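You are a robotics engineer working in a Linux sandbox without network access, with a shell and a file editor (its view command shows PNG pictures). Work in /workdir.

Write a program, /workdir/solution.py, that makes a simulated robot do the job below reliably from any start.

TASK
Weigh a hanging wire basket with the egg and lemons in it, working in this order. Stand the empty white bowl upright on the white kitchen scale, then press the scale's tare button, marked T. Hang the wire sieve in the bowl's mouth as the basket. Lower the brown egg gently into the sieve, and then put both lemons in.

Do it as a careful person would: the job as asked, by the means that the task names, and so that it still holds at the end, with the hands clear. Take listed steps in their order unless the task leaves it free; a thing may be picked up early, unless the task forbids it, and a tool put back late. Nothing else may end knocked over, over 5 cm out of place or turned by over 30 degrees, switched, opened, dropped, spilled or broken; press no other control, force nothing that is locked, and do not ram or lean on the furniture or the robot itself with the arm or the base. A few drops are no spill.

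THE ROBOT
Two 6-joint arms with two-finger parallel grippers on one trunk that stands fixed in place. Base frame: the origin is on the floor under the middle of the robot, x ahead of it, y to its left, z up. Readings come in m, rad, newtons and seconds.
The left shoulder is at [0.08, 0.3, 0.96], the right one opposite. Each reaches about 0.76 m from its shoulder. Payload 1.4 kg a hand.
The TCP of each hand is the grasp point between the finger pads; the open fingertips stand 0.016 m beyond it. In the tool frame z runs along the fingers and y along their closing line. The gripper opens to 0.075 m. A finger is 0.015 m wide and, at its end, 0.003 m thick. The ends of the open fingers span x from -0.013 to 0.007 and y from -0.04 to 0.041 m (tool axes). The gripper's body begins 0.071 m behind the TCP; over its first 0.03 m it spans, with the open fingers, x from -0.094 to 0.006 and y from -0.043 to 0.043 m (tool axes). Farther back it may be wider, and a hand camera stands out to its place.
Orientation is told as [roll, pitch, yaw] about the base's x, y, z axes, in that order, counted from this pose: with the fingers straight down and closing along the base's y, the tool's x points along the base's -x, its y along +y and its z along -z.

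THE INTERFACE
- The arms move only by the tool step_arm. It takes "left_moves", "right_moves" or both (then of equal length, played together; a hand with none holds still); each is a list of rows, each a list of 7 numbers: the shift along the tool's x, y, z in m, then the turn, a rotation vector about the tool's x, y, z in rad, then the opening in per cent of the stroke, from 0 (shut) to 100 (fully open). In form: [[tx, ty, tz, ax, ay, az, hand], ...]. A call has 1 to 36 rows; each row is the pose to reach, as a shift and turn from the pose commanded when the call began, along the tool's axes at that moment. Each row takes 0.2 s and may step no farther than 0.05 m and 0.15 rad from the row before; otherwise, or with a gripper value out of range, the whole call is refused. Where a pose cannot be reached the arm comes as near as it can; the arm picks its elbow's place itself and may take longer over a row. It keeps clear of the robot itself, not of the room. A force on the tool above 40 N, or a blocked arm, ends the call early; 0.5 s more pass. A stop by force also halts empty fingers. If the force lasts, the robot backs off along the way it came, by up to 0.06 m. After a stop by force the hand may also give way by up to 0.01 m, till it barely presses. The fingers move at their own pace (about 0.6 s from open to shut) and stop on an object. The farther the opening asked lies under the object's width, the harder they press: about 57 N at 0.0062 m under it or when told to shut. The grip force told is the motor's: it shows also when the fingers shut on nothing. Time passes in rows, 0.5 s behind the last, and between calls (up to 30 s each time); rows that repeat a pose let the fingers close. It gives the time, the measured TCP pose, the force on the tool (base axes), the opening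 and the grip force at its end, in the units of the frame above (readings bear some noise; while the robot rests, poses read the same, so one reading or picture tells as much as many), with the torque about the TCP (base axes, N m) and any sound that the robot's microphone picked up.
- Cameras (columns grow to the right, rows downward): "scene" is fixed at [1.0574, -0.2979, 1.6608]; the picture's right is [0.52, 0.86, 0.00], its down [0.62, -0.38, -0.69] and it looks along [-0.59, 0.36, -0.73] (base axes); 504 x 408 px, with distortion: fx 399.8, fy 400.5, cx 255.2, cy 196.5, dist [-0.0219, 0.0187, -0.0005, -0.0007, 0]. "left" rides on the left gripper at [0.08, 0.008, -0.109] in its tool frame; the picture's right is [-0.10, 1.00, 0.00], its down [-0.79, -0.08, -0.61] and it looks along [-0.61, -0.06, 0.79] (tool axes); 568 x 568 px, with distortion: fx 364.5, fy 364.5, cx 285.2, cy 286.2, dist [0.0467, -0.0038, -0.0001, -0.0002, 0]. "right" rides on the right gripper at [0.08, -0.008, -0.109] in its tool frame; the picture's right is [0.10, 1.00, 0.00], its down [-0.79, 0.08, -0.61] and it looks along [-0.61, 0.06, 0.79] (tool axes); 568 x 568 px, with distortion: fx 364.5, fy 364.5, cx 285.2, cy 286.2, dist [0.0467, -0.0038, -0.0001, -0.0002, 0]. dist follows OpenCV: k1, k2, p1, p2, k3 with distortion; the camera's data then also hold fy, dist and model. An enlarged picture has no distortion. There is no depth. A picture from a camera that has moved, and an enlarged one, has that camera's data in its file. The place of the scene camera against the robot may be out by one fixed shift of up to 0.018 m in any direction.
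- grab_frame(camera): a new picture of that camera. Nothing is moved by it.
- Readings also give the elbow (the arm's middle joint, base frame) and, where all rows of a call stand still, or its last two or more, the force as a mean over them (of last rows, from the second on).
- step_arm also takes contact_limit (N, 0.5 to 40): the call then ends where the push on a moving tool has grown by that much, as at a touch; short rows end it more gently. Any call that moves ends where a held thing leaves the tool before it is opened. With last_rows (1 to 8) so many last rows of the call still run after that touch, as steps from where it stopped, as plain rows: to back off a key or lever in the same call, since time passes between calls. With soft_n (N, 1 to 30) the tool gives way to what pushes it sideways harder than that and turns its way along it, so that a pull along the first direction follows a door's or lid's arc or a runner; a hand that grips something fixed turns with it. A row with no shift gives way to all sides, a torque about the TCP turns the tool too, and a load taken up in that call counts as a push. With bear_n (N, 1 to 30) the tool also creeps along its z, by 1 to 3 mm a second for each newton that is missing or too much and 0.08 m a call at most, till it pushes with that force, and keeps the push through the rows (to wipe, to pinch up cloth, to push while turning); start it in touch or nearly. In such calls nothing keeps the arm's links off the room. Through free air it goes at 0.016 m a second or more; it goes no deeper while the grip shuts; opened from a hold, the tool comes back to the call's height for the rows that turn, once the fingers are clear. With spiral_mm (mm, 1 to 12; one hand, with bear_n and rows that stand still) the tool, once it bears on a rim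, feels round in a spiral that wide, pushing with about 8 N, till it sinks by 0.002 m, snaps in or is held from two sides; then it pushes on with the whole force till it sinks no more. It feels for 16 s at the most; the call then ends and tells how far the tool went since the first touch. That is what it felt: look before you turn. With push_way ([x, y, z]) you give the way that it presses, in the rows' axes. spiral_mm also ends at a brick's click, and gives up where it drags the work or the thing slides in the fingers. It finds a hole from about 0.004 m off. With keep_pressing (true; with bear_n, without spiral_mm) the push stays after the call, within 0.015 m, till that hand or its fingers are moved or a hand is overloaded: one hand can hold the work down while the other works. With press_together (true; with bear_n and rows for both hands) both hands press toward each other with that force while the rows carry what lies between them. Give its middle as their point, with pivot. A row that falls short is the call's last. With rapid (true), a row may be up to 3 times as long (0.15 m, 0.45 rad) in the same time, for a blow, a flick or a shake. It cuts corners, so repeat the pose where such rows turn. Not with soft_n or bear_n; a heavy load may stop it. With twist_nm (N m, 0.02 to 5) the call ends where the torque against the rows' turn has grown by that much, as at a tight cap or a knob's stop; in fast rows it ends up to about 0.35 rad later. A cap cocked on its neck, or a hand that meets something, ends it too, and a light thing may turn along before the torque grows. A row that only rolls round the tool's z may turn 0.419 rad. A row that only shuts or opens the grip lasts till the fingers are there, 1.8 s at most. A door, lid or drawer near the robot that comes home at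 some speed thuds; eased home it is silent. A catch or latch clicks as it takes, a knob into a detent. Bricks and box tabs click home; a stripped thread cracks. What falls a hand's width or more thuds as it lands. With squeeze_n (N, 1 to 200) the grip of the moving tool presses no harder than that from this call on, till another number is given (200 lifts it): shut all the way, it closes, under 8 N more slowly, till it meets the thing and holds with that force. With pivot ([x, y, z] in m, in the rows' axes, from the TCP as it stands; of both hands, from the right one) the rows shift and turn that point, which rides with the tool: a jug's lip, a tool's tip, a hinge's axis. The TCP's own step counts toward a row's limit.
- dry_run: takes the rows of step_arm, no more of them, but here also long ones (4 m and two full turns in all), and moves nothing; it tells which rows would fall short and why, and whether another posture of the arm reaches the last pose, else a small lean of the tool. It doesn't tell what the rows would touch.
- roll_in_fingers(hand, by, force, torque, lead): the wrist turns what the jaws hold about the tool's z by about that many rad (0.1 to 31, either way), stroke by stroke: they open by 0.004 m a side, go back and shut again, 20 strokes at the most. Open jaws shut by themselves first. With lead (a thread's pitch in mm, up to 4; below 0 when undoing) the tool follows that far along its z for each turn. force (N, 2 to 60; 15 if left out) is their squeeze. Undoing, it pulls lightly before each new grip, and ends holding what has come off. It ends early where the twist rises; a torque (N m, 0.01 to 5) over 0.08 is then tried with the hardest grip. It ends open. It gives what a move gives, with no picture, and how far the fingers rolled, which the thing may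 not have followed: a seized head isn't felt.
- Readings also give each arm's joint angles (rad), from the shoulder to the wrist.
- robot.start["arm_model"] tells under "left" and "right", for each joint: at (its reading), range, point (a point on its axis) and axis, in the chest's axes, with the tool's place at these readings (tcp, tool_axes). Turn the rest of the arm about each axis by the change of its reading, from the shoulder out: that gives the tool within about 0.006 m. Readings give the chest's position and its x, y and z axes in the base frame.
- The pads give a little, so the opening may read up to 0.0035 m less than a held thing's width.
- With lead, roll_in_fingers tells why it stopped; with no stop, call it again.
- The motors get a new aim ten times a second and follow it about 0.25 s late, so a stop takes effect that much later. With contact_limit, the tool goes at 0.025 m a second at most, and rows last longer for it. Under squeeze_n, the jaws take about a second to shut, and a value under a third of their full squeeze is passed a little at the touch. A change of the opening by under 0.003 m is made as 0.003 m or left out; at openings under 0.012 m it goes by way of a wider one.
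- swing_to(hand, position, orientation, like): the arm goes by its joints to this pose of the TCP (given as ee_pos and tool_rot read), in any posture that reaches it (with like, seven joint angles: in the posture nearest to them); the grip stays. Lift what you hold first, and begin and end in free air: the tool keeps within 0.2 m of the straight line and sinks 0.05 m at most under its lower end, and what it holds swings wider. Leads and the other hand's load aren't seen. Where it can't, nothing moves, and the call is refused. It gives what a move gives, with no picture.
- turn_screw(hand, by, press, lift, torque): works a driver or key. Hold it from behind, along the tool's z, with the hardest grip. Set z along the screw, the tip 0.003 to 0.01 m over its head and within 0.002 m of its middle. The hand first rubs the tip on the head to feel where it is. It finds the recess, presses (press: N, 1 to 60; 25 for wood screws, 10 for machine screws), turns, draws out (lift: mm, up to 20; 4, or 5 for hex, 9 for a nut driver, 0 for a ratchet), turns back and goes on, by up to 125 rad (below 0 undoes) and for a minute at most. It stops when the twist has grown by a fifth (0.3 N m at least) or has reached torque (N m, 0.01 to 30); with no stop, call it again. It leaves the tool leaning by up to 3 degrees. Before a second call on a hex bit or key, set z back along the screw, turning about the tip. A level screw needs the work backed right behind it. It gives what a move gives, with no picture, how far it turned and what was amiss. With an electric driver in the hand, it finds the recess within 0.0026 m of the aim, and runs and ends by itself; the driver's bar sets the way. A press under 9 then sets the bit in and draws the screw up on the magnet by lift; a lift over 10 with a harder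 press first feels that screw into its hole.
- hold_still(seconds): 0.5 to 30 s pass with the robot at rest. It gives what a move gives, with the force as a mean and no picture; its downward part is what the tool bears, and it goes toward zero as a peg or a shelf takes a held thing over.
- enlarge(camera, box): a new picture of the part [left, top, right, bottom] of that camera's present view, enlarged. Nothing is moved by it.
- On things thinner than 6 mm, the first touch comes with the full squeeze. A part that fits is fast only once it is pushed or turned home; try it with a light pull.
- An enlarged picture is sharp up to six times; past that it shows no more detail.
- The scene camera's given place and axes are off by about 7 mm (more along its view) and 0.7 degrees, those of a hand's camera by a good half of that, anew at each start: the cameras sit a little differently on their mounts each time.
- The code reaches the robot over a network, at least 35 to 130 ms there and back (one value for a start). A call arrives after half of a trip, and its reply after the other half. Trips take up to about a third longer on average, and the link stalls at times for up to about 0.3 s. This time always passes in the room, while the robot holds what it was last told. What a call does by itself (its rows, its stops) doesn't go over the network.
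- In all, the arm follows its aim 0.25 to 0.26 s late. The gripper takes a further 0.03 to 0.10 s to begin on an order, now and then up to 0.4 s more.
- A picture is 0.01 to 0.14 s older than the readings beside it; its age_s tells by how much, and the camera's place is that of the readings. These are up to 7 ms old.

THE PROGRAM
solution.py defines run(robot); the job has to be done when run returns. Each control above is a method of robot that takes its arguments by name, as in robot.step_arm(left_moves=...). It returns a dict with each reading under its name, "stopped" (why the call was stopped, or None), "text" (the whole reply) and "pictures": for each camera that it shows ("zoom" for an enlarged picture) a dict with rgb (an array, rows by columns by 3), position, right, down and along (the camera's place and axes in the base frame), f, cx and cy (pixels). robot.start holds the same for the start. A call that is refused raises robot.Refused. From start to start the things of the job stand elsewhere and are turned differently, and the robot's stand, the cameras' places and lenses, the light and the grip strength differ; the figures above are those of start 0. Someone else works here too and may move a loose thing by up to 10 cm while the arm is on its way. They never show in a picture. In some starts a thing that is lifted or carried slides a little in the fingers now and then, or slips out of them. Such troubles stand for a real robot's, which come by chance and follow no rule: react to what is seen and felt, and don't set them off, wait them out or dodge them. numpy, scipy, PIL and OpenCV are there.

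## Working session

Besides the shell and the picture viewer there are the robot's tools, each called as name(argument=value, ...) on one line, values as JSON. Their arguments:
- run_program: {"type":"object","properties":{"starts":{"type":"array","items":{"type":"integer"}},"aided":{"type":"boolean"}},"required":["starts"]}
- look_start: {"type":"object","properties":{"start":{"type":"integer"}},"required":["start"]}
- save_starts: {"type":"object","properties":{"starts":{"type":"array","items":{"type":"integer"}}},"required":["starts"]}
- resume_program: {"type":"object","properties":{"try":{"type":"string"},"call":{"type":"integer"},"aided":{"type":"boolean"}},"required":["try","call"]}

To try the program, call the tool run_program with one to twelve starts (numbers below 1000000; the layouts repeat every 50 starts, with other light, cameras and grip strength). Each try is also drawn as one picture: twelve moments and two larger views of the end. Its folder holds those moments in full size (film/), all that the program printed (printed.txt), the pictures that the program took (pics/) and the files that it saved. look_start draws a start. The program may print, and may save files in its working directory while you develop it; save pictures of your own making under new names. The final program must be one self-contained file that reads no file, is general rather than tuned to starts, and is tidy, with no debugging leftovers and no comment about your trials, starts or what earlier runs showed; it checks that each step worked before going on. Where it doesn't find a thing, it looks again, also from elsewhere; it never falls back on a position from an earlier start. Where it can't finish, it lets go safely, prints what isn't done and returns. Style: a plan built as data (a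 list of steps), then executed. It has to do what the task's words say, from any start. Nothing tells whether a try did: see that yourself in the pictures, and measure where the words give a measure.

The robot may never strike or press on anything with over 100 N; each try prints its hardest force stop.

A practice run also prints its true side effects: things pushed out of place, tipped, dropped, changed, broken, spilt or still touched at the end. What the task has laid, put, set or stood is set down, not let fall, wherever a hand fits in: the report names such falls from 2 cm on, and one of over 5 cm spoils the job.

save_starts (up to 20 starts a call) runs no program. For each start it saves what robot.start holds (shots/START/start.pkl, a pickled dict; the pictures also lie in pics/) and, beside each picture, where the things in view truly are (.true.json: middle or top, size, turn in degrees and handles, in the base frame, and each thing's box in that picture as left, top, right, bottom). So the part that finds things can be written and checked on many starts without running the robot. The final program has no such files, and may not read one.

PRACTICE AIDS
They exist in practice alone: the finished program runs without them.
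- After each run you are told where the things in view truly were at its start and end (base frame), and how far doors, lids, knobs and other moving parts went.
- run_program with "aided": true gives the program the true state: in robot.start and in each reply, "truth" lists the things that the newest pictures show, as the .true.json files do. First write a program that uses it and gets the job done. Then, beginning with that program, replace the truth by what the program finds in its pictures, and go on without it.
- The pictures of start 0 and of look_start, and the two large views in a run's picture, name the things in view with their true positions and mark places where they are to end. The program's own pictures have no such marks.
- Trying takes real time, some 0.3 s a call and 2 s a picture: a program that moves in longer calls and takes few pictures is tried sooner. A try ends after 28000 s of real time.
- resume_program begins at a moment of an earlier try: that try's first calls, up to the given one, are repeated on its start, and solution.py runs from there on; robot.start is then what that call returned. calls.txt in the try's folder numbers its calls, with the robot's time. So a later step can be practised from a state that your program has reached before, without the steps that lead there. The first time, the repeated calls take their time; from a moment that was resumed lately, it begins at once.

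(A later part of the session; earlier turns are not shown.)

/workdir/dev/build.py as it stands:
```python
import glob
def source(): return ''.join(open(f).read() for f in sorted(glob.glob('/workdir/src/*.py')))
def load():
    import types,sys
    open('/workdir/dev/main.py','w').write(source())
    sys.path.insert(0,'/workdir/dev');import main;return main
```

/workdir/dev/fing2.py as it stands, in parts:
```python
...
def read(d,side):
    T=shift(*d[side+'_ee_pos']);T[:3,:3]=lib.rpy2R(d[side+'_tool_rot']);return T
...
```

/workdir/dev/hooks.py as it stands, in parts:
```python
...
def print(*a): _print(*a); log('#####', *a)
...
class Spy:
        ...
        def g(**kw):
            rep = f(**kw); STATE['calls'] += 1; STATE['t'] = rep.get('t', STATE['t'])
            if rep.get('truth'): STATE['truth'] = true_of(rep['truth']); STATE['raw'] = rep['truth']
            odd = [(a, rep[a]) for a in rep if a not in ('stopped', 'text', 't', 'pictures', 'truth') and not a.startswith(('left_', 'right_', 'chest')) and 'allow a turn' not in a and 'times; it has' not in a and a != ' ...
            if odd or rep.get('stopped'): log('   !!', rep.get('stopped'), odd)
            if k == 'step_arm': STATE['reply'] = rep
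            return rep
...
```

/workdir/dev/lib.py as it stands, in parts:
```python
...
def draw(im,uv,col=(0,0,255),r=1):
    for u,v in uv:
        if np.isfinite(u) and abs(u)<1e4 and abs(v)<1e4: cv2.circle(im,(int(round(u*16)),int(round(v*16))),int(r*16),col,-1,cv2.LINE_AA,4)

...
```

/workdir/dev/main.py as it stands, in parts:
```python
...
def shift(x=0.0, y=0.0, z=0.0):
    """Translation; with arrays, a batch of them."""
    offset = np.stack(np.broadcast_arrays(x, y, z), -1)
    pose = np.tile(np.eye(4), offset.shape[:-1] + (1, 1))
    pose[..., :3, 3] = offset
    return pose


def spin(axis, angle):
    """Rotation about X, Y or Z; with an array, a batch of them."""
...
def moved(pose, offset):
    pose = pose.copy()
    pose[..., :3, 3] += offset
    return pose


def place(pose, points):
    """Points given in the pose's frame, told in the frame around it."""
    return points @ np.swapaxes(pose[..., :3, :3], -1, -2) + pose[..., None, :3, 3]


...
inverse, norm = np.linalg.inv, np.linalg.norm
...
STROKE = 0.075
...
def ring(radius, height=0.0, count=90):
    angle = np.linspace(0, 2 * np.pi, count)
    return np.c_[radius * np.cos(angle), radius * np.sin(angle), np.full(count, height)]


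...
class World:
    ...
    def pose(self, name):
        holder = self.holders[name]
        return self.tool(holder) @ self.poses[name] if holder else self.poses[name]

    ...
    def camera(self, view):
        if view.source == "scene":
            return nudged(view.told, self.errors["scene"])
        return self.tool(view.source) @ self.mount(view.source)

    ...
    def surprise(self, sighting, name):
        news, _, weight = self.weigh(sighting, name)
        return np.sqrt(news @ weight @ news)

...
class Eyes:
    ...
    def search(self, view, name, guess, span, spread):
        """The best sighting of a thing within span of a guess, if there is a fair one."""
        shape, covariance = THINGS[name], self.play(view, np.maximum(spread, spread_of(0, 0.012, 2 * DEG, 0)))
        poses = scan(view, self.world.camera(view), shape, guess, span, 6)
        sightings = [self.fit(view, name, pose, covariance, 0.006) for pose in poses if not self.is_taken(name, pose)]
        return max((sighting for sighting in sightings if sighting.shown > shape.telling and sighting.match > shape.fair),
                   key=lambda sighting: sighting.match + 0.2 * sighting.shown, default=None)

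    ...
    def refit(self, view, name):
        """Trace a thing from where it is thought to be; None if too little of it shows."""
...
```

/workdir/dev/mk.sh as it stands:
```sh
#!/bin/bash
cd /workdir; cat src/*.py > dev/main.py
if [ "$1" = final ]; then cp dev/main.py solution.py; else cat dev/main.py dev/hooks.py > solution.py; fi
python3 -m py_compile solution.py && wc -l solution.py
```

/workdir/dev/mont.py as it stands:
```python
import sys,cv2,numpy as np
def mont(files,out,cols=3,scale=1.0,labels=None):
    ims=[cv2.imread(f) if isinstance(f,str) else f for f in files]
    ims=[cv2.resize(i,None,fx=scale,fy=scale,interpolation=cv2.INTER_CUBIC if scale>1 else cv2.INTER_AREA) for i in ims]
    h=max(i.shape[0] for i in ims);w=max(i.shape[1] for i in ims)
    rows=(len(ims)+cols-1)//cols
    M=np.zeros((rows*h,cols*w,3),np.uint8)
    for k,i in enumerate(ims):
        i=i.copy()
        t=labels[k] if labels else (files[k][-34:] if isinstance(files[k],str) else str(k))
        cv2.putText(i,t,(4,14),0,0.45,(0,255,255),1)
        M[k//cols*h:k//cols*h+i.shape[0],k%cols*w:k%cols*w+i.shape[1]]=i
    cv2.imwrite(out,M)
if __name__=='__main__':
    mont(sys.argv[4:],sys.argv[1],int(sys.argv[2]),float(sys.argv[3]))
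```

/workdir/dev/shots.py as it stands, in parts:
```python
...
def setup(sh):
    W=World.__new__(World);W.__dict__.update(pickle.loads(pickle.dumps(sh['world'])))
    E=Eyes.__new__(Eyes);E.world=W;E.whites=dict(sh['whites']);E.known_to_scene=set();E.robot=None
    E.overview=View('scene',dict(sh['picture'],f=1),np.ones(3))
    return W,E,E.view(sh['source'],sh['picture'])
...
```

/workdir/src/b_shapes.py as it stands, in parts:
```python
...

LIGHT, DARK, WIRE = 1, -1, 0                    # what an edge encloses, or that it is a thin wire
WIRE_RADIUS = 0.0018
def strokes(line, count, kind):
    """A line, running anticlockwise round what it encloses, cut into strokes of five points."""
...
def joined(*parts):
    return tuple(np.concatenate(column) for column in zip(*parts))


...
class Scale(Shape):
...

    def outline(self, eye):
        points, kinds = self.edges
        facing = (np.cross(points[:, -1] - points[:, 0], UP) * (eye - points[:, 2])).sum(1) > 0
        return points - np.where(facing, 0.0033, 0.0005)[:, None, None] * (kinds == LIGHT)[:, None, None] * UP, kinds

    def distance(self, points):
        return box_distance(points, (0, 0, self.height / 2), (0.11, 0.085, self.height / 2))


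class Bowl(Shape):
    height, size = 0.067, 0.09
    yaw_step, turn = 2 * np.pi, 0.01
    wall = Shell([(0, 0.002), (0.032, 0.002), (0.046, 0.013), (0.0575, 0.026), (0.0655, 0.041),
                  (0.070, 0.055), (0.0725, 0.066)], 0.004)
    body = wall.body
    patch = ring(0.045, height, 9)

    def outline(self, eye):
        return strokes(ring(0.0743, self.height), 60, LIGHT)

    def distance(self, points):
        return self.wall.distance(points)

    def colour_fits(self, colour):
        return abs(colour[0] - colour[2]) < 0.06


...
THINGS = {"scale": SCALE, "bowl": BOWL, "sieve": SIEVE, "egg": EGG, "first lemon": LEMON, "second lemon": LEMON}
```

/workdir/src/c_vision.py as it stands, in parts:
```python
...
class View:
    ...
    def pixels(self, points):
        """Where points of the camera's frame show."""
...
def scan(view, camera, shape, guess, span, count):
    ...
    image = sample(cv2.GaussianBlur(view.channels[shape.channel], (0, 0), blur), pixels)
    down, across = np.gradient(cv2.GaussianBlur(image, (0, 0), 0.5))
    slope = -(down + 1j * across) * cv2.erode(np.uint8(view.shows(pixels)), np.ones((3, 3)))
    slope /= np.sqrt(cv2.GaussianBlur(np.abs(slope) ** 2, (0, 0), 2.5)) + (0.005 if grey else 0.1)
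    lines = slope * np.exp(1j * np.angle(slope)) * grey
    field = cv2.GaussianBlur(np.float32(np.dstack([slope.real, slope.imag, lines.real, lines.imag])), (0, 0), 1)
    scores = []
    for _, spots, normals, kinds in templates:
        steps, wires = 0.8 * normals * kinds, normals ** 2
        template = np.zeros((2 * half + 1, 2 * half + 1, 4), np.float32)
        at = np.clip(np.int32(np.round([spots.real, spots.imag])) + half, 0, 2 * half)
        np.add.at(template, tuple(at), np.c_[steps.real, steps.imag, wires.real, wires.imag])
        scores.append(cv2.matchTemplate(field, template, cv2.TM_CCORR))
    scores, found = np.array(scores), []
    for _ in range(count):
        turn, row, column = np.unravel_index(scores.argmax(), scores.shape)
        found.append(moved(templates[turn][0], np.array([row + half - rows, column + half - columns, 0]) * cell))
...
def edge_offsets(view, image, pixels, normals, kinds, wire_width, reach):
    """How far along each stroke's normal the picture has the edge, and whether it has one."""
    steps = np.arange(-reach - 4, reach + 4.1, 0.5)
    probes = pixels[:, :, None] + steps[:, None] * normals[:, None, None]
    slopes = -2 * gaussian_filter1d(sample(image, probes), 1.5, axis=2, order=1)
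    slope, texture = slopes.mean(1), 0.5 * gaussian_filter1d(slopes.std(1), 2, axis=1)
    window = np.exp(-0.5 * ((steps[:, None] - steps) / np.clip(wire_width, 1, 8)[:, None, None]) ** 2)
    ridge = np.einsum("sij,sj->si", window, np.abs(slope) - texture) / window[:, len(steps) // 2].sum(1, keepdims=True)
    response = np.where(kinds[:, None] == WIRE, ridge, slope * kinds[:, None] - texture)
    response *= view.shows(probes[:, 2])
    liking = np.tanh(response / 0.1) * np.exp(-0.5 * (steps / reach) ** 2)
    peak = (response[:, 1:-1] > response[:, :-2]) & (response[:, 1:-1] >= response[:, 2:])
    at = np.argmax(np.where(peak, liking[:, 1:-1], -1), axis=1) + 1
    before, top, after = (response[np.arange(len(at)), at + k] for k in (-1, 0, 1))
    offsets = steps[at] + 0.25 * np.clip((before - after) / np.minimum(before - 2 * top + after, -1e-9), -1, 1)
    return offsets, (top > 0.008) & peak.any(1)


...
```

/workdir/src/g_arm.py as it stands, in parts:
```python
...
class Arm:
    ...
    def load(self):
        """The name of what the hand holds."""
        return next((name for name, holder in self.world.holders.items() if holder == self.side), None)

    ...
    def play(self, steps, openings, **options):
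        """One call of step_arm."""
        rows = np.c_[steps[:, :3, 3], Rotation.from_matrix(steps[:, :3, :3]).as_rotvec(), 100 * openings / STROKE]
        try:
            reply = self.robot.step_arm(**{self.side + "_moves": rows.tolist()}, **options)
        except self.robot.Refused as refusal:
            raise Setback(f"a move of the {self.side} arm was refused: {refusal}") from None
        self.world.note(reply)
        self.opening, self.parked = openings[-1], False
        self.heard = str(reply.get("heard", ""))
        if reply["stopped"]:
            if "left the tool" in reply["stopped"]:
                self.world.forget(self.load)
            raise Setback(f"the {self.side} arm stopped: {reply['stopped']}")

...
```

View /workdir/view/a.png

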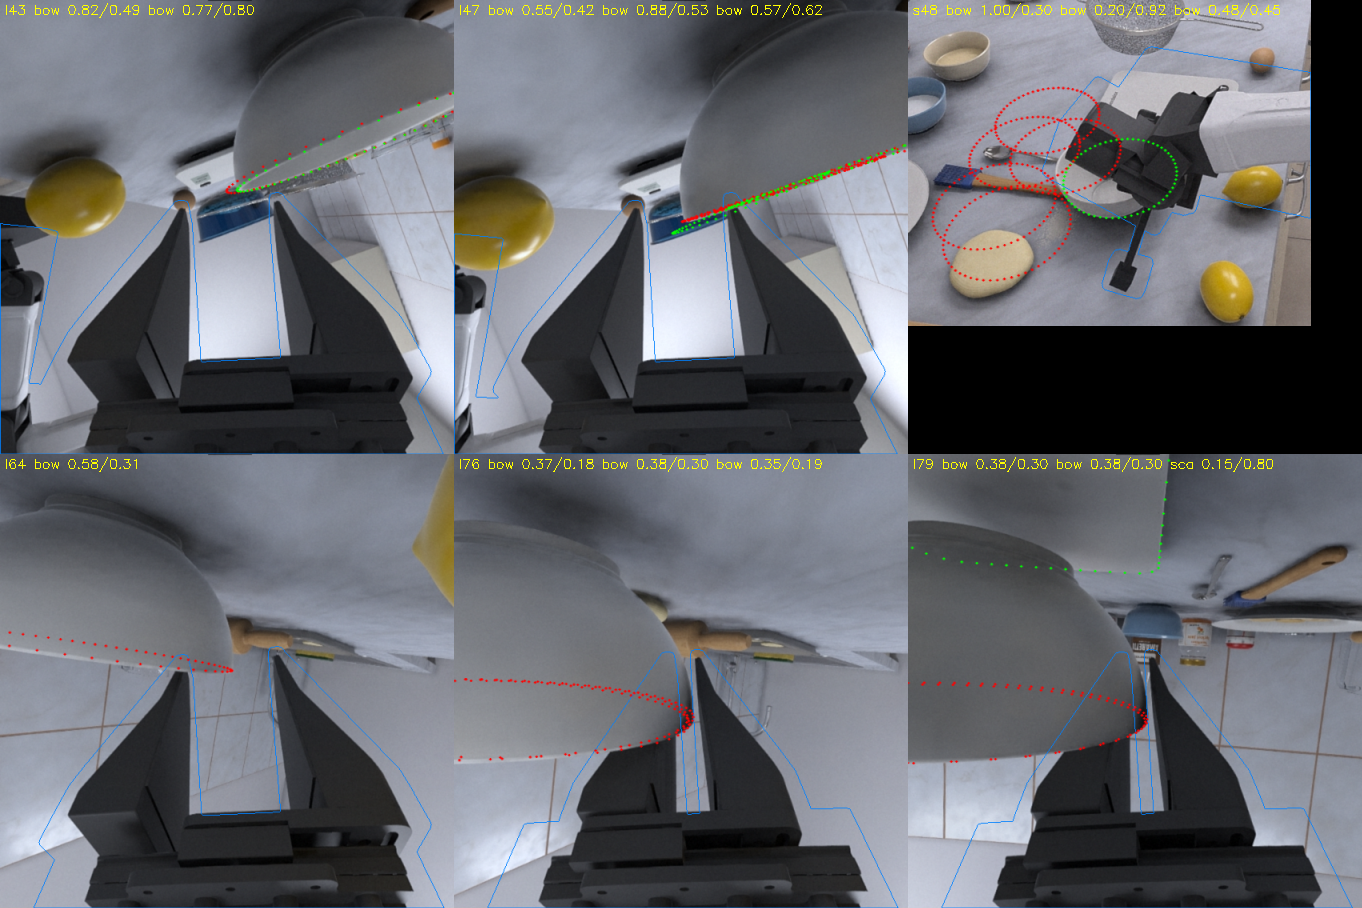

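```bash
cd /workdir; python3 - <<'E'
def sub(path, pairs):
    s = open(path).read()
    for a, b in pairs:
        assert s.count(a) == 1, (path, a, s.count(a))
        s = s.replace(a, b)
    open(path, 'w').write(s)
sub('src/b_shapes.py', [
 ('LIGHT, DARK, WIRE = 1, -1, 0                    # what an edge encloses, or that it is a thin wire',
  'LIGHT, DARK, EITHER, WIRE = 1, -1, 2, 0         # what an edge encloses, or that it is a thin wire'),
 ('''    def outline(self, eye):
        return strokes(ring(0.0743, self.height), 60, LIGHT)
''', '''    def outline(self, eye):
        """The rim; for an eye that is about level with it, the contour from the side."""
        away, above = np.hypot(*eye[:2]), eye[2] - self.height
        radius, height = self.flank.T
        if above > 0.25 * away:
            return strokes(ring(radius[-1], self.height), 60, LIGHT)
        grazed = np.arccos(np.clip((radius - np.gradient(radius, height) * (height - eye[2])) / away, -1, 1))
        angle = np.r_[grazed, np.linspace(grazed[-1], np.pi * (above > 0), 20)]
        radius, height = np.pad(self.flank.T, ((0, 0), (0, 20)), "edge")
        half = np.c_[radius * np.cos(angle), radius * np.sin(angle), height]
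        return strokes(place(spin(Z, np.arctan2(eye[1], eye[0])), np.r_[half, half[::-1] * (1, -1, 1)]), 60, EITHER)
'''),
 ('''    body = wall.body
    patch = ring(0.045, height, 9)
''', '''    flank = np.array([(0.0475, 0.012), (0.0592, 0.025), (0.0673, 0.04), (0.072, 0.0545), (0.0743, height)])
    body = wall.body
    patch = ring(0.045, height, 9)
'''),
])
sub('src/c_vision.py', [
 ('''    response = np.where(kinds[:, None] == WIRE, ridge, slope * kinds[:, None] - texture)
''', '''    kinds = kinds[:, None]
    response = np.where(kinds == WIRE, ridge, np.where(kinds == EITHER, np.abs(slope), slope * kinds) - texture)
'''),
 ('0.8 * normals * kinds,', '0.8 * normals * kinds * (kinds != EITHER),'),
])
sub('src/g_arm.py', [
 ('''        rows = np.c_[steps[:, :3, 3], Rotation.from_matrix(steps[:, :3, :3]).as_rotvec(), 100 * openings / STROKE]
''', '''        per_cent = np.clip(100 * openings / STROKE, 0, 100)
        rows = np.c_[steps[:, :3, 3], Rotation.from_matrix(steps[:, :3, :3]).as_rotvec(), per_cent]
''')])
E
dev/mk.sh; cd dev; cat > t_refit.py <<'E'
"t_refit.py run name cols scale calls : refit in logged views and draw"
from shots import *
S={s['call']:s for s in load(sys.argv[1])};n=sys.argv[2];o=[]
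for c in sys.argv[5:]:
    W,E,v=setup(S[int(c)]);g=E.refit(v,n);im=lib.bgr(v.picture['rgb']);s=THINGS[n]
    r=inverse(W.camera(v))@W.pose(n)
    lib.draw(im,v.pixels(place(r,s.outline(inverse(r)[:3,3])[0][:,2])),(255,0,0),1)
    if g: lib.draw(im,v.pixels(place(g.relative,s.outline(inverse(g.relative)[:3,3])[0][:,2])),(0,255,0),1)
    o.append((im,f"{c} "+(f"{g.shown:.2f}/{g.match:.2f}/{W.surprise(g,n):.1f}" if g else 'None')));print(o[-1][1],g and (W.camera(v)@g.relative-W.pose(n))[:3,3]*1e3)
mont([a for a,b in o],'/workdir/view/a.png',int(sys.argv[3]),float(sys.argv[4]),[b for a,b in o])
E
python3 t_refit.py 012_start4 bowl 3 0.9 43 47 60 64 76 79
```

```text
1765 solution.py
43 0.80/0.69/2.2 [-1.4 -3.5  2.4]
47 0.57/0.82/0.6 [ 0.6 -0.3  0.4]
60 0.77/0.96/1.3 [ 1.6 -0.9  3.1]
64 0.52/0.77/0.7 [ 0.2 -0.8 -0.3]
76 0.33/0.85/1.5 [0.9 0.5 1.9]
79 0.35/0.71/1.1 [ 0.8  1.5 -0.2]
```

View /workdir/view/a.png

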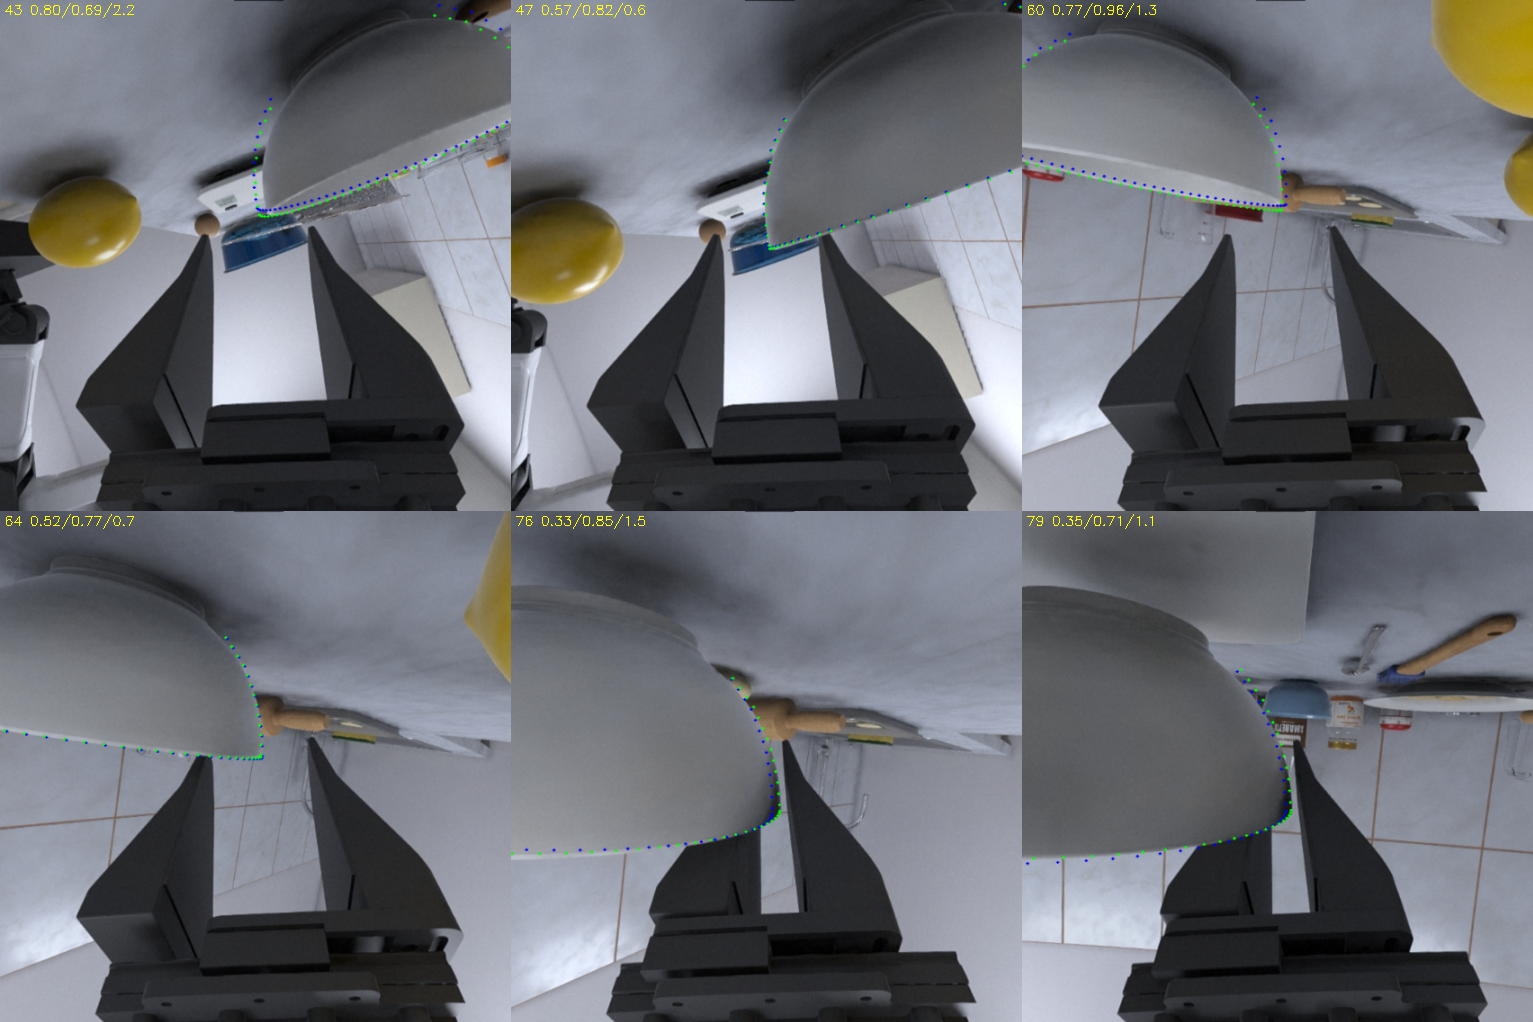

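```bash
cd /workdir; sed -i 's/flank = np.array(\[(0.0475, 0.012), (0.0592, 0.025), (0.0673, 0.04), (0.072, 0.0545), (0.0743, height)\])/flank = np.array([(0.043, 0.012), (0.0565, 0.025), (0.066, 0.04), (0.0716, 0.0545), (0.0743, height)])/' src/b_shapes.py; dev/mk.sh; cd dev; python3 t_refit.py 012_start4 bowl 3 0.7 43 47 60 64 76 79; for s in 2 6 7 9 10; do grep "look bowl" ../runs/012_start$s/log.txt | grep -o "[lr][0-9]*:[0-9.]*/[0-9.]*" | tr '\n' ' '; echo; done
```

```text
1765 solution.py
43 0.78/0.74/2.9 [ 2.2 -2.1  2.8]
47 0.55/0.91/0.4 [-0.   1.1  0.3]
60 0.77/0.91/1.6 [ 0.3 -3.3  1.8]
64 0.58/0.77/1.1 [ 0.4  2.  -0. ]
76 0.35/0.90/1.7 [-0.1  0.6  0.8]
79 0.35/0.95/1.4 [1.7 1.2 0.4]
l40:0.75/0.53 l44:0.58/0.51 l44:0.58/0.46 l48:0.43/0.42 l48:0.45/0.37 l53:0.35/0.76 l53:0.37/0.73 l56:0.37/0.82 l56:0.37/0.86 l56:0.35/0.86 l56:0.35/0.81 l60:0.37/0.91 l60:0.40/0.92 l70:1.00/1.00 l70:1.00/1.00 r110:0.52/1.00 
l45:0.93/0.71 l45:0.93/0.71 l48:0.60/0.61 l48:0.62/0.59 l52:0.50/0.37 l52:0.48/0.55 l57:0.37/0.73 l57:0.37/0.77 l57:0.38/0.74 l60:0.38/0.87 l60:0.35/0.90 l60:0.35/0.90 l65:0.32/1.00 l65:0.32/1.00 l74:1.00/1.00 l74:1.00/1.00 r115:0.33/0.90 
l40:0.70/1.00 l43:0.62/0.97 l46:0.42/0.72 l50:0.30/1.00 l50:0.27/1.00 l53:0.28/0.76 l53:0.30/0.94 l53:0.30/1.00 l58:0.33/0.85 l58:0.30/0.89 l58:0.33/0.85 l68:0.93/0.96 l68:0.93/0.93 r108:0.93/0.86 r108:0.92/0.87 
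l40:0.83/0.18 l40:0.97/0.19 l40:0.68/1.00 l44:0.83/0.86 l48:0.60/0.86 l48:0.60/0.83 l54:0.45/0.37 l59:0.37/0.32 l59:0.35/0.71 l59:0.38/0.09 l59:0.40/0.33 l62:0.40/0.17 l62:0.32/0.63 l62:0.40/0.33 l66:0.40/0.42 l66:0.33/0.70 l66:0.38/0.39 l76:1.00/1.00 l76:1.00/1.00 r116:0.32/1.00 
l32:0.80/0.17 l32:0.70/0.19 l32:0.75/1.00 l36:0.78/0.98 l39:0.57/0.97 l43:0.45/0.78 l47:0.32/0.89 l47:0.33/0.95 l50:0.35/0.90 l50:0.35/1.00 l55:0.35/0.90 l55:0.35/0.90 l65:1.00/1.00 l65:1.00/1.00 r102:0.43/0.88 r102:0.45/0.89 
```

View /workdir/view/a.png

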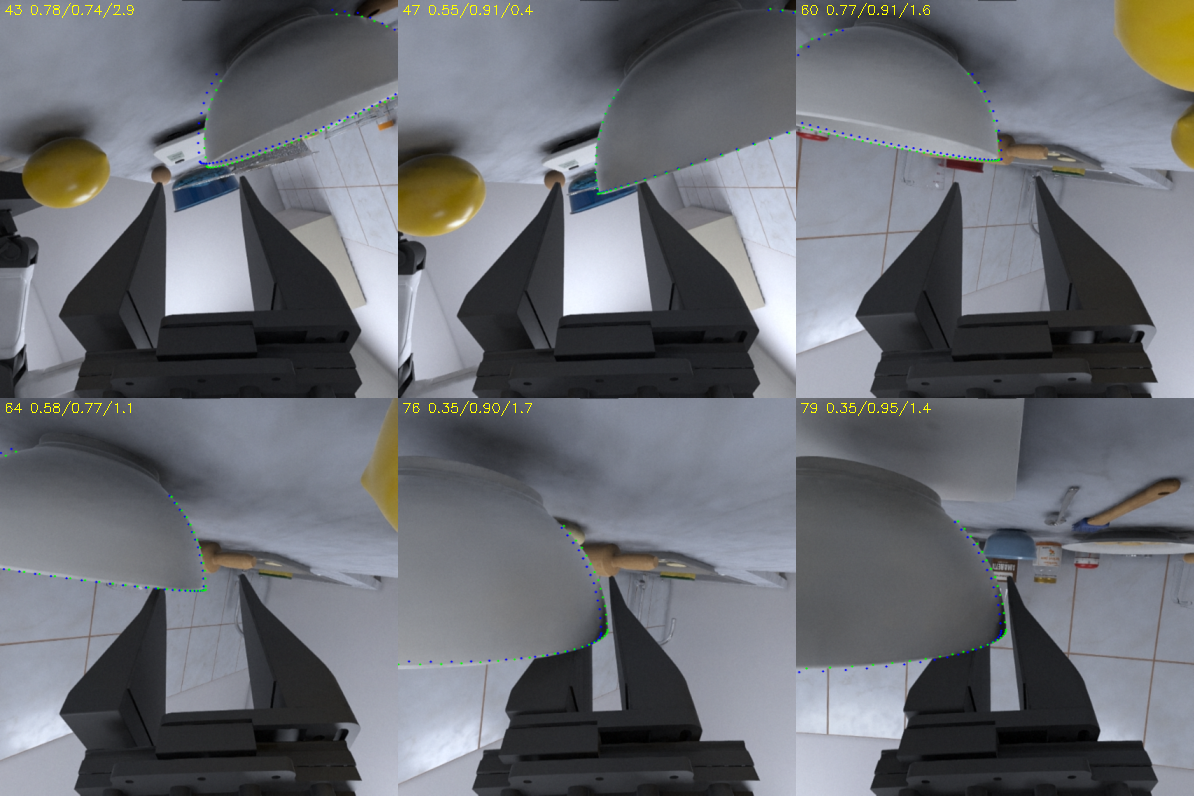

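```bash
cd /workdir/dev; python3 t_refit.py 012_start2 bowl 3 0.6 40 44 48 53 56 60; python3 t_refit.py 012_start6 bowl 3 0.6 45 48 52 57 60 65;  python3 t_refit.py 012_start10 bowl 3 0.6 36 39 43 47 50 55; python3 t_refit.py 012_start9 bowl 3 0.7 44 48 54 59 62 66
```

```text
40 0.75/0.53/1.1 [-0.3 -2.5 -1.3]
44 0.58/0.51/1.0 [1.7 1.8 0.7]
48 0.48/0.90/0.5 [-0.2  1.4 -0.9]
53 0.45/0.93/1.3 [ 0.3 -5.  -0.5]
56 0.40/0.96/2.2 [ 1.  -0.4 -0.8]
60 0.43/0.96/1.9 [-1.   0.9 -0.8]
45 0.93/0.71/1.3 [-3.6  0.3 -2.9]
48 0.60/0.61/1.0 [-1.1  0.9 -0.3]
52 0.48/0.55/1.5 [-1.3  1.6 -0.5]
57 0.37/1.00/1.0 [-0.5 -0.6  1.6]
60 0.43/0.88/1.7 [-0.2 -1.4  2.5]
65 0.40/0.96/1.9 [-1.2 -0.4  0.1]
36 0.78/0.98/0.6 [ 0.7  0.9 -0.1]
39 0.57/0.97/0.8 [0.4 1.1 0.2]
43 0.45/0.78/1.0 [-0.  -1.2 -0.3]
47 0.32/0.89/1.2 [ 1.9 -2.   2.1]
50 0.33/0.95/1.1 [ 0.3  0.  -0.2]
55 0.35/0.90/1.2 [ 0.4 -0.6  0.3]
44 0.82/0.88/1.5 [-1.   2.4  0.4]
48 0.62/0.89/1.1 [-1.6  0.7 -0.3]
54 0.43/0.96/0.6 [-0.5  0.  -0.4]
59 0.30/1.00/1.2 [-1.3  1.  -1.8]
62 0.30/0.94/1.1 [ 0.3 -1.4 -2.8]
66 0.33/0.90/0.9 [-0.  -1.3 -2.5]
```

View /workdir/view/a.png

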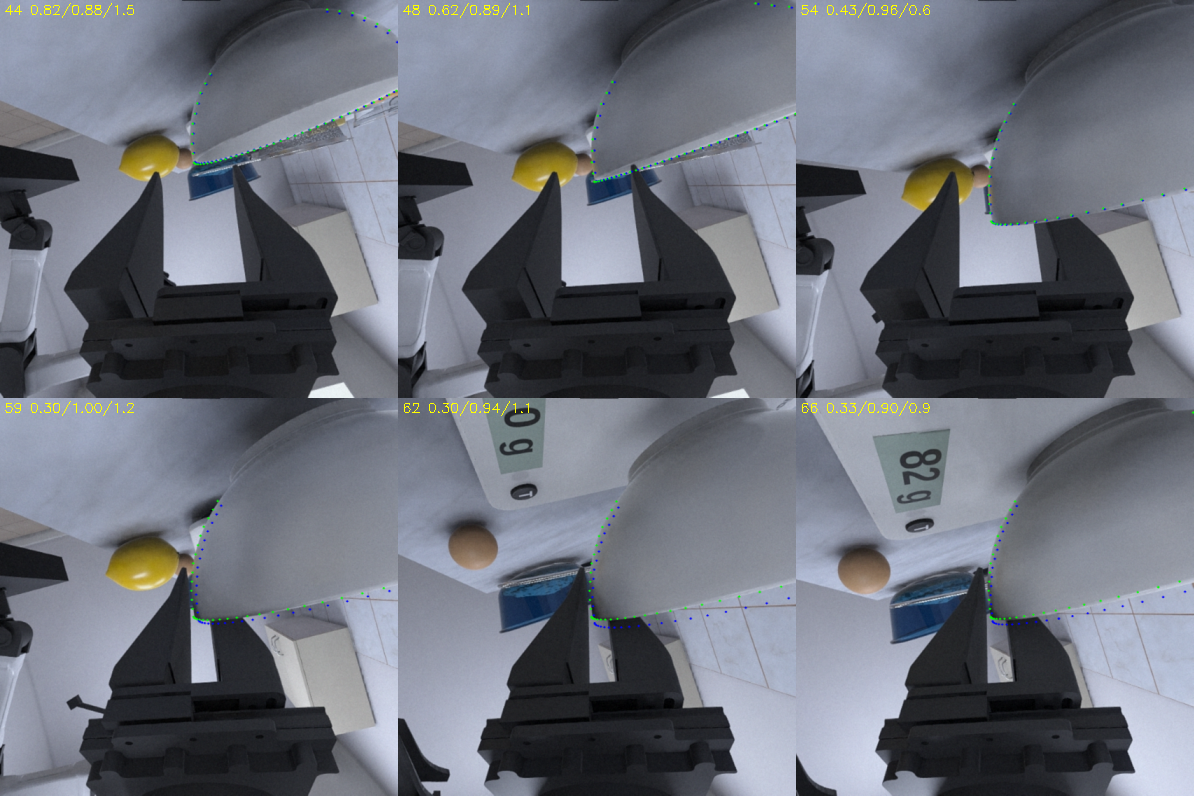

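```bash
cd /workdir; sed -i 's/if above > 0.25 \* away:/if above > 0.55 * away:/' src/b_shapes.py; dev/mk.sh; cd dev; python3 t_refit.py 012_start10 bowl 3 0.6 32 36 39 43 47 50 55;  python3 t_refit.py 012_start7 bowl 3 0.6 40 43 46 50 53 58; python3 t_refit.py 012_start6 bowl 3 0.6 45 48 52 ; python3 t_refit.py 012_start2 bowl 3 0.7 40 44 48
```

```text
1765 solution.py
32 0.70/0.19/2.6 [10.1 -1.4  8.9]
36 0.78/0.98/0.6 [ 0.7  0.9 -0.1]
39 0.63/0.89/1.2 [-1.  -0.2  0.5]
43 0.52/0.84/2.1 [-1.2 -3.3 -0. ]
47 0.42/0.96/1.1 [2.9 3.6 0.3]
50 0.42/0.92/2.5 [ 1.1  2.7 -0.6]
55 0.45/0.81/2.6 [ 0.1  1.6 -0.2]
40 0.72/0.88/1.5 [ 0.8 -0.6  3.9]
43 0.58/0.94/1.3 [-0.8  1.4  0.6]
46 0.47/0.82/0.7 [-0.9 -0.   0.1]
50 0.35/1.00/0.9 [-0.6 -0.4  0.9]
53 0.33/0.85/0.9 [-0.7  1.4 -0.2]
58 0.35/0.81/1.1 [ 0.3  0.1 -0.7]
45 0.93/0.68/1.3 [-1.3 -1.7 -4.3]
48 0.57/0.68/1.7 [-1.4  2.4 -1.5]
52 0.48/0.90/1.7 [-2.   2.5 -1.2]
40 0.75/0.80/0.9 [-0.6  0.8 -1.1]
44 0.55/0.73/0.9 [ 0.4  2.  -0.6]
48 0.48/0.90/0.5 [-0.2  1.4 -0.9]
```

View /workdir/view/a.png

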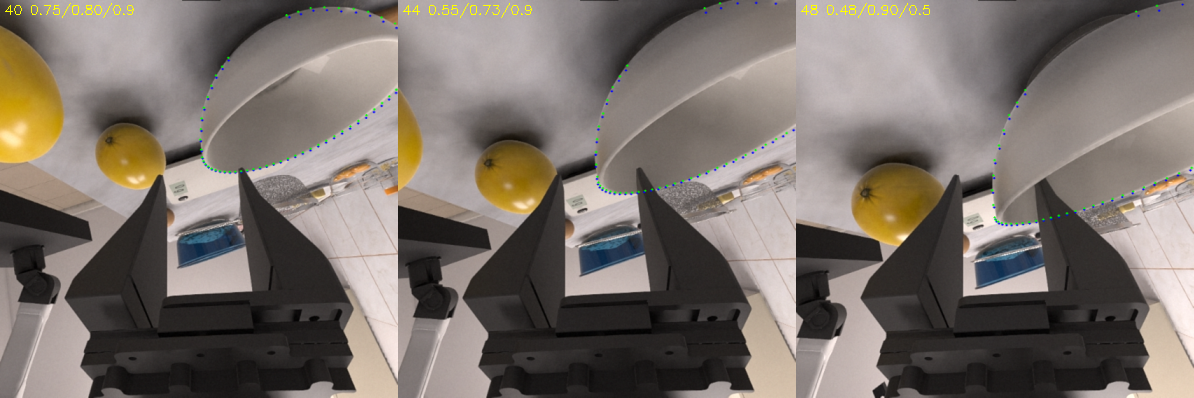

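```bash
cd /workdir/dev; cat > t_moved.py <<'E'
"t_moved.py name run:call ... : displace the guess and search"
from shots import *
n=sys.argv[1];rng=np.random.default_rng(1);tot=np.zeros(3,int)
for a in sys.argv[2:]:
    r,c=a.split(':');S=load(r);k=[i for i,s in enumerate(S) if s['call']==int(c)][0]
    W,E,v=setup(S[k]);true=setup(S[k+2])[0].poses[n];o=''
    for t in range(8):
        ang=rng.uniform(0,6.3);d=rng.uniform(.03,.1);g=moved(true,np.array([np.cos(ang),np.sin(ang),0])*d)
        s=E.search(v,n,g,(.13,.13),W.spreads[n]);k2=0 if not s else 1 if norm((W.camera(v)@s.relative-true)[:3,3])<.015 else 2
        tot[k2]+=1;o+='-+'[k2] if k2<2 else f'X{s.match:.2f}'
    eye=(inverse(true)@W.camera(v))[:3,3];print(a,o,'elev %.2f'%((eye[2]-THINGS[n].height)/np.hypot(*eye[:2])))
print(tot)
E
python3 t_moved.py bowl 012_start2:40 012_start4:43 012_start4:60 012_start6:45 012_start7:40 012_start9:40 012_start9:44 012_start10:32 012_start10:36
```

```text
012_start2:40 +-++X0.56+++ elev 0.39
012_start4:43 X0.63X0.60X0.63X0.68X0.67X0.68X0.65X0.63 elev 0.11
012_start4:60 X0.67X0.71X0.63X0.74X0.78X0.70X0.70X0.70 elev 0.07
012_start6:45 +X0.71++++++ elev 0.50
012_start7:40 X0.72X0.72X0.67X0.72X0.72X0.74X0.72X0.72 elev 0.34
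012_start9:40 X0.71X0.96X0.96X0.96X0.96X0.75X0.73X0.80 elev 0.12
012_start9:44 ++++++++ elev 0.10
012_start10:32 X1.00X1.00X1.00X1.00X1.00X1.00X1.00X1.00 elev 0.62
012_start10:36 ++++++++ elev 0.61
[ 1 29 42]
```

```bash
cd /workdir; python3 - <<'E'
exec(open('/workdir/dev/sub.py').read()) if False else None
open('/workdir/dev/sub.py','w').write('''def sub(path, pairs):
    path = '/workdir/src/' + path
    s = open(path).read()
    for a, b in pairs:
        assert s.count(a) == 1, (path, a, s.count(a))
        s = s.replace(a, b)
    open(path, 'w').write(s)
''')
exec(open('/workdir/dev/sub.py').read())
sub('b_shapes.py', [('''        angle = np.r_[grazed, np.linspace(grazed[-1], np.pi * (above > 0), 20)]
        radius, height = np.pad(self.flank.T, ((0, 0), (0, 20)), "edge")
        half = np.c_[radius * np.cos(angle), radius * np.sin(angle), height]
        return strokes(place(spin(Z, np.arctan2(eye[1], eye[0])), np.r_[half, half[::-1] * (1, -1, 1)]), 60, EITHER)
''', '''        across = np.linspace(grazed[-1], 2 * np.pi * (above > 0) - grazed[-1], 40)
        lines = [place(spin(Z, angles + np.arctan2(eye[1], eye[0])) @ shift(out, 0, up), np.zeros((1, 3)))[:, 0]
                 for angles, out, up in ((grazed, radius, height), (-grazed, radius, height), (across, *self.flank[-1]))]
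        return joined(*(strokes(line, 20, EITHER) for line in lines))
''')])
E
dev/mk.sh; cd dev; cat > t_moved.py <<'E'
"t_moved.py name run:call ... : displace the guess, refit and search"
from shots import *
n=sys.argv[1];rng=np.random.default_rng(1)
for a in sys.argv[2:]:
    r,c=a.split(':');S=load(r);k=[i for i,s in enumerate(S) if s['call']==int(c)][0]
    W,E,v=setup(S[k]);true=W.poses[n].copy();o='';g0=E.refit(v,n);f=[]
    for t in range(10):
        ang=rng.uniform(0,6.3);d=rng.uniform(.02,.1);g=moved(true,np.array([np.cos(ang),np.sin(ang),0])*d)
        W.poses[n]=g;s=E.refit(v,n);f.append('None' if not s else f'{s.match:.2f}'+'+'*int(norm((W.camera(v)@s.relative-true)[:3,3])<.012))
        s=E.search(v,n,g,(.13,.13),W.spreads[n]);k2=0 if not s else 1 if norm((W.camera(v)@s.relative-true)[:3,3])<.015 else 2
        o+='-+'[k2] if k2<2 else f'X{s.match:.2f}'
    eye=(inverse(true)@W.camera(v))[:3,3];print(a,'elev %.2f'%((eye[2]-THINGS[n].height)/np.hypot(*eye[:2])),g0 and round(g0.match,2),' '.join(f),o)
E
python3 t_moved.py bowl 012_start2:{40,44,48} 012_start4:{43,47,60,64} 012_start6:{45,48,52} 012_start7:{40,43,46} 012_start9:{44,48,54} 012_start10:{36,39}
```

```text
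1765 solution.py
012_start2:40 elev 0.39 0.88 0.36 None 0.31 0.22 0.34 0.39 0.17 0.38 0.21 0.36 +--+++++++
012_start2:44 elev 0.29 0.88 0.23 0.19 0.21 0.31 None 0.38 0.21 0.16 0.18 0.45 +---------
012_start2:48 elev 0.17 0.94 0.21 0.35 None 0.28 0.06 0.33 None 0.54 0.21 0.22 -------+--
012_start4:43 elev 0.12 0.76 0.55+ 0.32 0.24 0.50 0.28 0.37 0.36 0.52 0.32 0.21 +--X0.62------
012_start4:47 elev -0.01 0.94 0.36 0.50 0.38 0.41 0.22 0.49 0.59 0.50 0.33 0.30 -------X0.64-X0.59
012_start4:60 elev 0.06 0.95 0.72 0.20 0.34 0.50 0.48 0.50 0.26 0.76 0.26 0.69 X0.84--X0.58-----+
012_start4:64 elev -0.05 0.82 None 0.29 0.25 0.50 0.31 0.25 0.13 0.30 None 0.30 ----------
012_start6:45 elev 0.50 0.63 0.19 0.11 0.13 0.00 0.29 0.24 0.03 0.16 0.06 0.04 -+---+--++
012_start6:48 elev 0.40 0.79 0.04 0.17 0.12 0.00 None 0.36 0.36 0.03 0.14 0.20 ++++++-+-+
012_start6:52 elev 0.26 0.94 0.20 None 0.29 0.35 0.42 0.32 None 0.26 None None ++---+--++
012_start7:40 elev 0.35 0.89 0.50 0.28 0.18 0.35 0.26 0.22 0.00 0.14 0.34 0.33 ----+-+---
012_start7:43 elev 0.22 0.95 0.00 0.21 0.00 0.13 0.25 0.20 0.18 0.24 None 0.20 +++++++-+-
012_start7:46 elev 0.10 0.83 0.35 None 0.28 0.27 0.09 0.66 0.20 0.46 0.24 0.28 -++--X0.67+-++
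012_start9:44 elev 0.10 0.92 0.25 0.57 0.57 0.35 0.45 0.26 0.34 0.49 0.26 0.24 +X0.57++-+X0.61+++
012_start9:48 elev 0.03 0.83 0.46 0.37 0.31 0.32 0.34 0.41 0.26 0.39 0.40 0.38 -X0.59X0.65-X0.63+X0.75---
012_start9:54 elev -0.10 0.93 None 0.18 0.35 0.14 0.19 None 0.29 None 0.16 None ----------
012_start10:36 elev 0.61 0.98 0.29 0.07 0.10 0.26 0.25 0.16 0.09 0.12 0.09 0.09 ++++++++++
012_start10:39 elev 0.46 0.86 0.37 0.24 0.04 0.02 0.25 0.00 0.05 0.39 0.23 0.47 +++++-++--
```

```bash
cd /workdir; for s in 2 4 6 7 9 10; do grep -A3 "travel.*" runs/012_start$s/log.txt | grep -B0 "look sieve" | head -3 | cut -c1-130; grep "plan grasp sieve" runs/012_start$s/log.txt | tail -1; done
```

```text
[ 94 149.3] look sieve 1.0 [r94:0.75/0.84/1.9 r94:0.75/0.84/2.6] at [ 668.1 -250.3  900.3] yaw -0 tilt 6.3 err [  0.  -10.1   1.5]
--
[111 170.7] look sieve 0.9 [s111:0.61/0.84/1.4 r110:0.31/0.90/0.2 r110:0.31/0.87/1.5 r110:0.31/0.87/1.4] at [ 572.6  -51.2 1033.8]
[ 94 149.3] plan grasp sieve right 4.4 tilt 40
[ 40  59.8] look sieve 0.78 [s40:1.00/0.77/0.5 s40:1.00/0.78/0.5] at [ 709.3 -299.   900.8] yaw -1 tilt 5.6 err [-8.2 -8.1  3. ]
--
[ 57  87.5] look sieve 0.82 [s57:1.00/0.82/0.5] at [ 715.4 -305.   900.8] yaw -2 tilt 5.9 err [ -2.3 -13.3   2.6]
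[116 174.6] plan grasp sieve right 5.3 tilt 41
[ 42  60.0] look sieve 0.72 [s42:1.00/0.72/1.7 s42:1.00/0.72/1.6] at [ 660.5 -230.2  900.5] yaw 1 tilt 6.6 err [-7.7  7.4  1.6]
--
[ 78 112.2] look sieve 0.72 [s78:1.00/0.72/1.3] at [ 660.5 -229.8  900.3] yaw 1 tilt 6.5 err [-7.6  7.6  1.6]
[102 149.0] plan grasp sieve right 4.3 tilt 41
[ 95 147.4] look sieve 1.0 [r95:0.76/0.93/1.3] at [ 723.6 -198.1  900.2] yaw -1 tilt 6.2 err [ 5.6 -7.2  1.6]
--
[109 166.5] look sieve 0.92 [s109:0.65/0.89/1.0 s109:0.65/0.92/1.0 r108:0.40/0.80/0.3 r108:0.37/0.92/0.7 r108:0.42/0.90/0.7] at [ 
[ 95 147.4] plan grasp sieve right 6.1 tilt 52
[103 159.5] look sieve 1.0 [r103:0.73/0.71/1.2 r103:0.73/0.82/1.3] at [ 716.6 -301.8  900.4] yaw -0 tilt 6.7 err [ -1.9 -11.8   1.
--
[117 178.8] look sieve 0.92 [s117:0.69/0.91/1.0 r116:0.38/0.92/0.2 r116:0.36/0.92/0.9] at [ 611.8 -114.9 1021. ] yaw 17 tilt 0.8 e
[103 159.5] plan grasp sieve right 5.9 tilt 38
[ 89 128.1] look sieve 1.0 [r89:0.73/0.82/2.1 r89:0.73/0.84/2.2] at [ 626.7 -230.1  900.3] yaw 1 tilt 6.3 err [8.8 8.  1.8]
--
[103 146.5] look sieve 0.88 [s103:0.65/0.82/0.8 s103:0.65/0.83/0.9 r102:0.32/0.88/0.6 r102:0.28/0.79/1.3 r102:0.36/0.83/0.8 r102:0
[ 89 128.1] plan grasp sieve right 3.7 tilt 41
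```

```bash
cd /workdir/dev; python3 t_moved.py sieve 012_start2:94 012_start4:116 012_start6:102 012_start7:95 012_start9:103 012_start10:89;  python3 t_refit.py 012_start6 sieve 3 0.9 42 78 102
```

```text
012_start2:94 elev 0.32 0.84 0.36 0.23 0.35 0.24 0.85 0.14 0.28 0.35 0.30 0.34 X0.81-X0.63X0.62+X0.81-X0.60-X0.72
012_start4:116 elev 0.31 0.84 0.25 0.14 0.40 0.64 0.21 0.66 0.12 0.17 0.36 0.46 X0.72+++-+X1.00X1.00++
012_start6:102 elev 0.33 0.83 0.12 0.34 0.24 0.31 0.27 0.12 0.18 0.34 0.17 0.23 X0.75+-X0.76-X0.66-+-X0.64
012_start7:95 elev 0.20 0.93 0.55 0.27 0.28 0.34 0.28 0.37 0.37 0.44 0.24 0.28 X0.70X0.74X0.75X0.59--X0.57X0.70X0.70X0.59
012_start9:103 elev 0.34 0.82 0.23 0.26 0.33 0.30 0.17 0.23 0.50 0.42 0.33 0.33 ++++X0.84++--X0.89
012_start10:89 elev 0.32 0.84 0.20 0.29 0.31 0.69 0.47 0.39 0.23 0.27 0.29 0.16 ---++X0.82X0.64+--
42 1.00/0.72/1.7 [-0.6 -0.3  0.4]
78 1.00/0.72/1.3 [-0.6 -0.2  0.4]
102 0.71/0.83/1.6 [-2.4 -2.3 -4.7]
```

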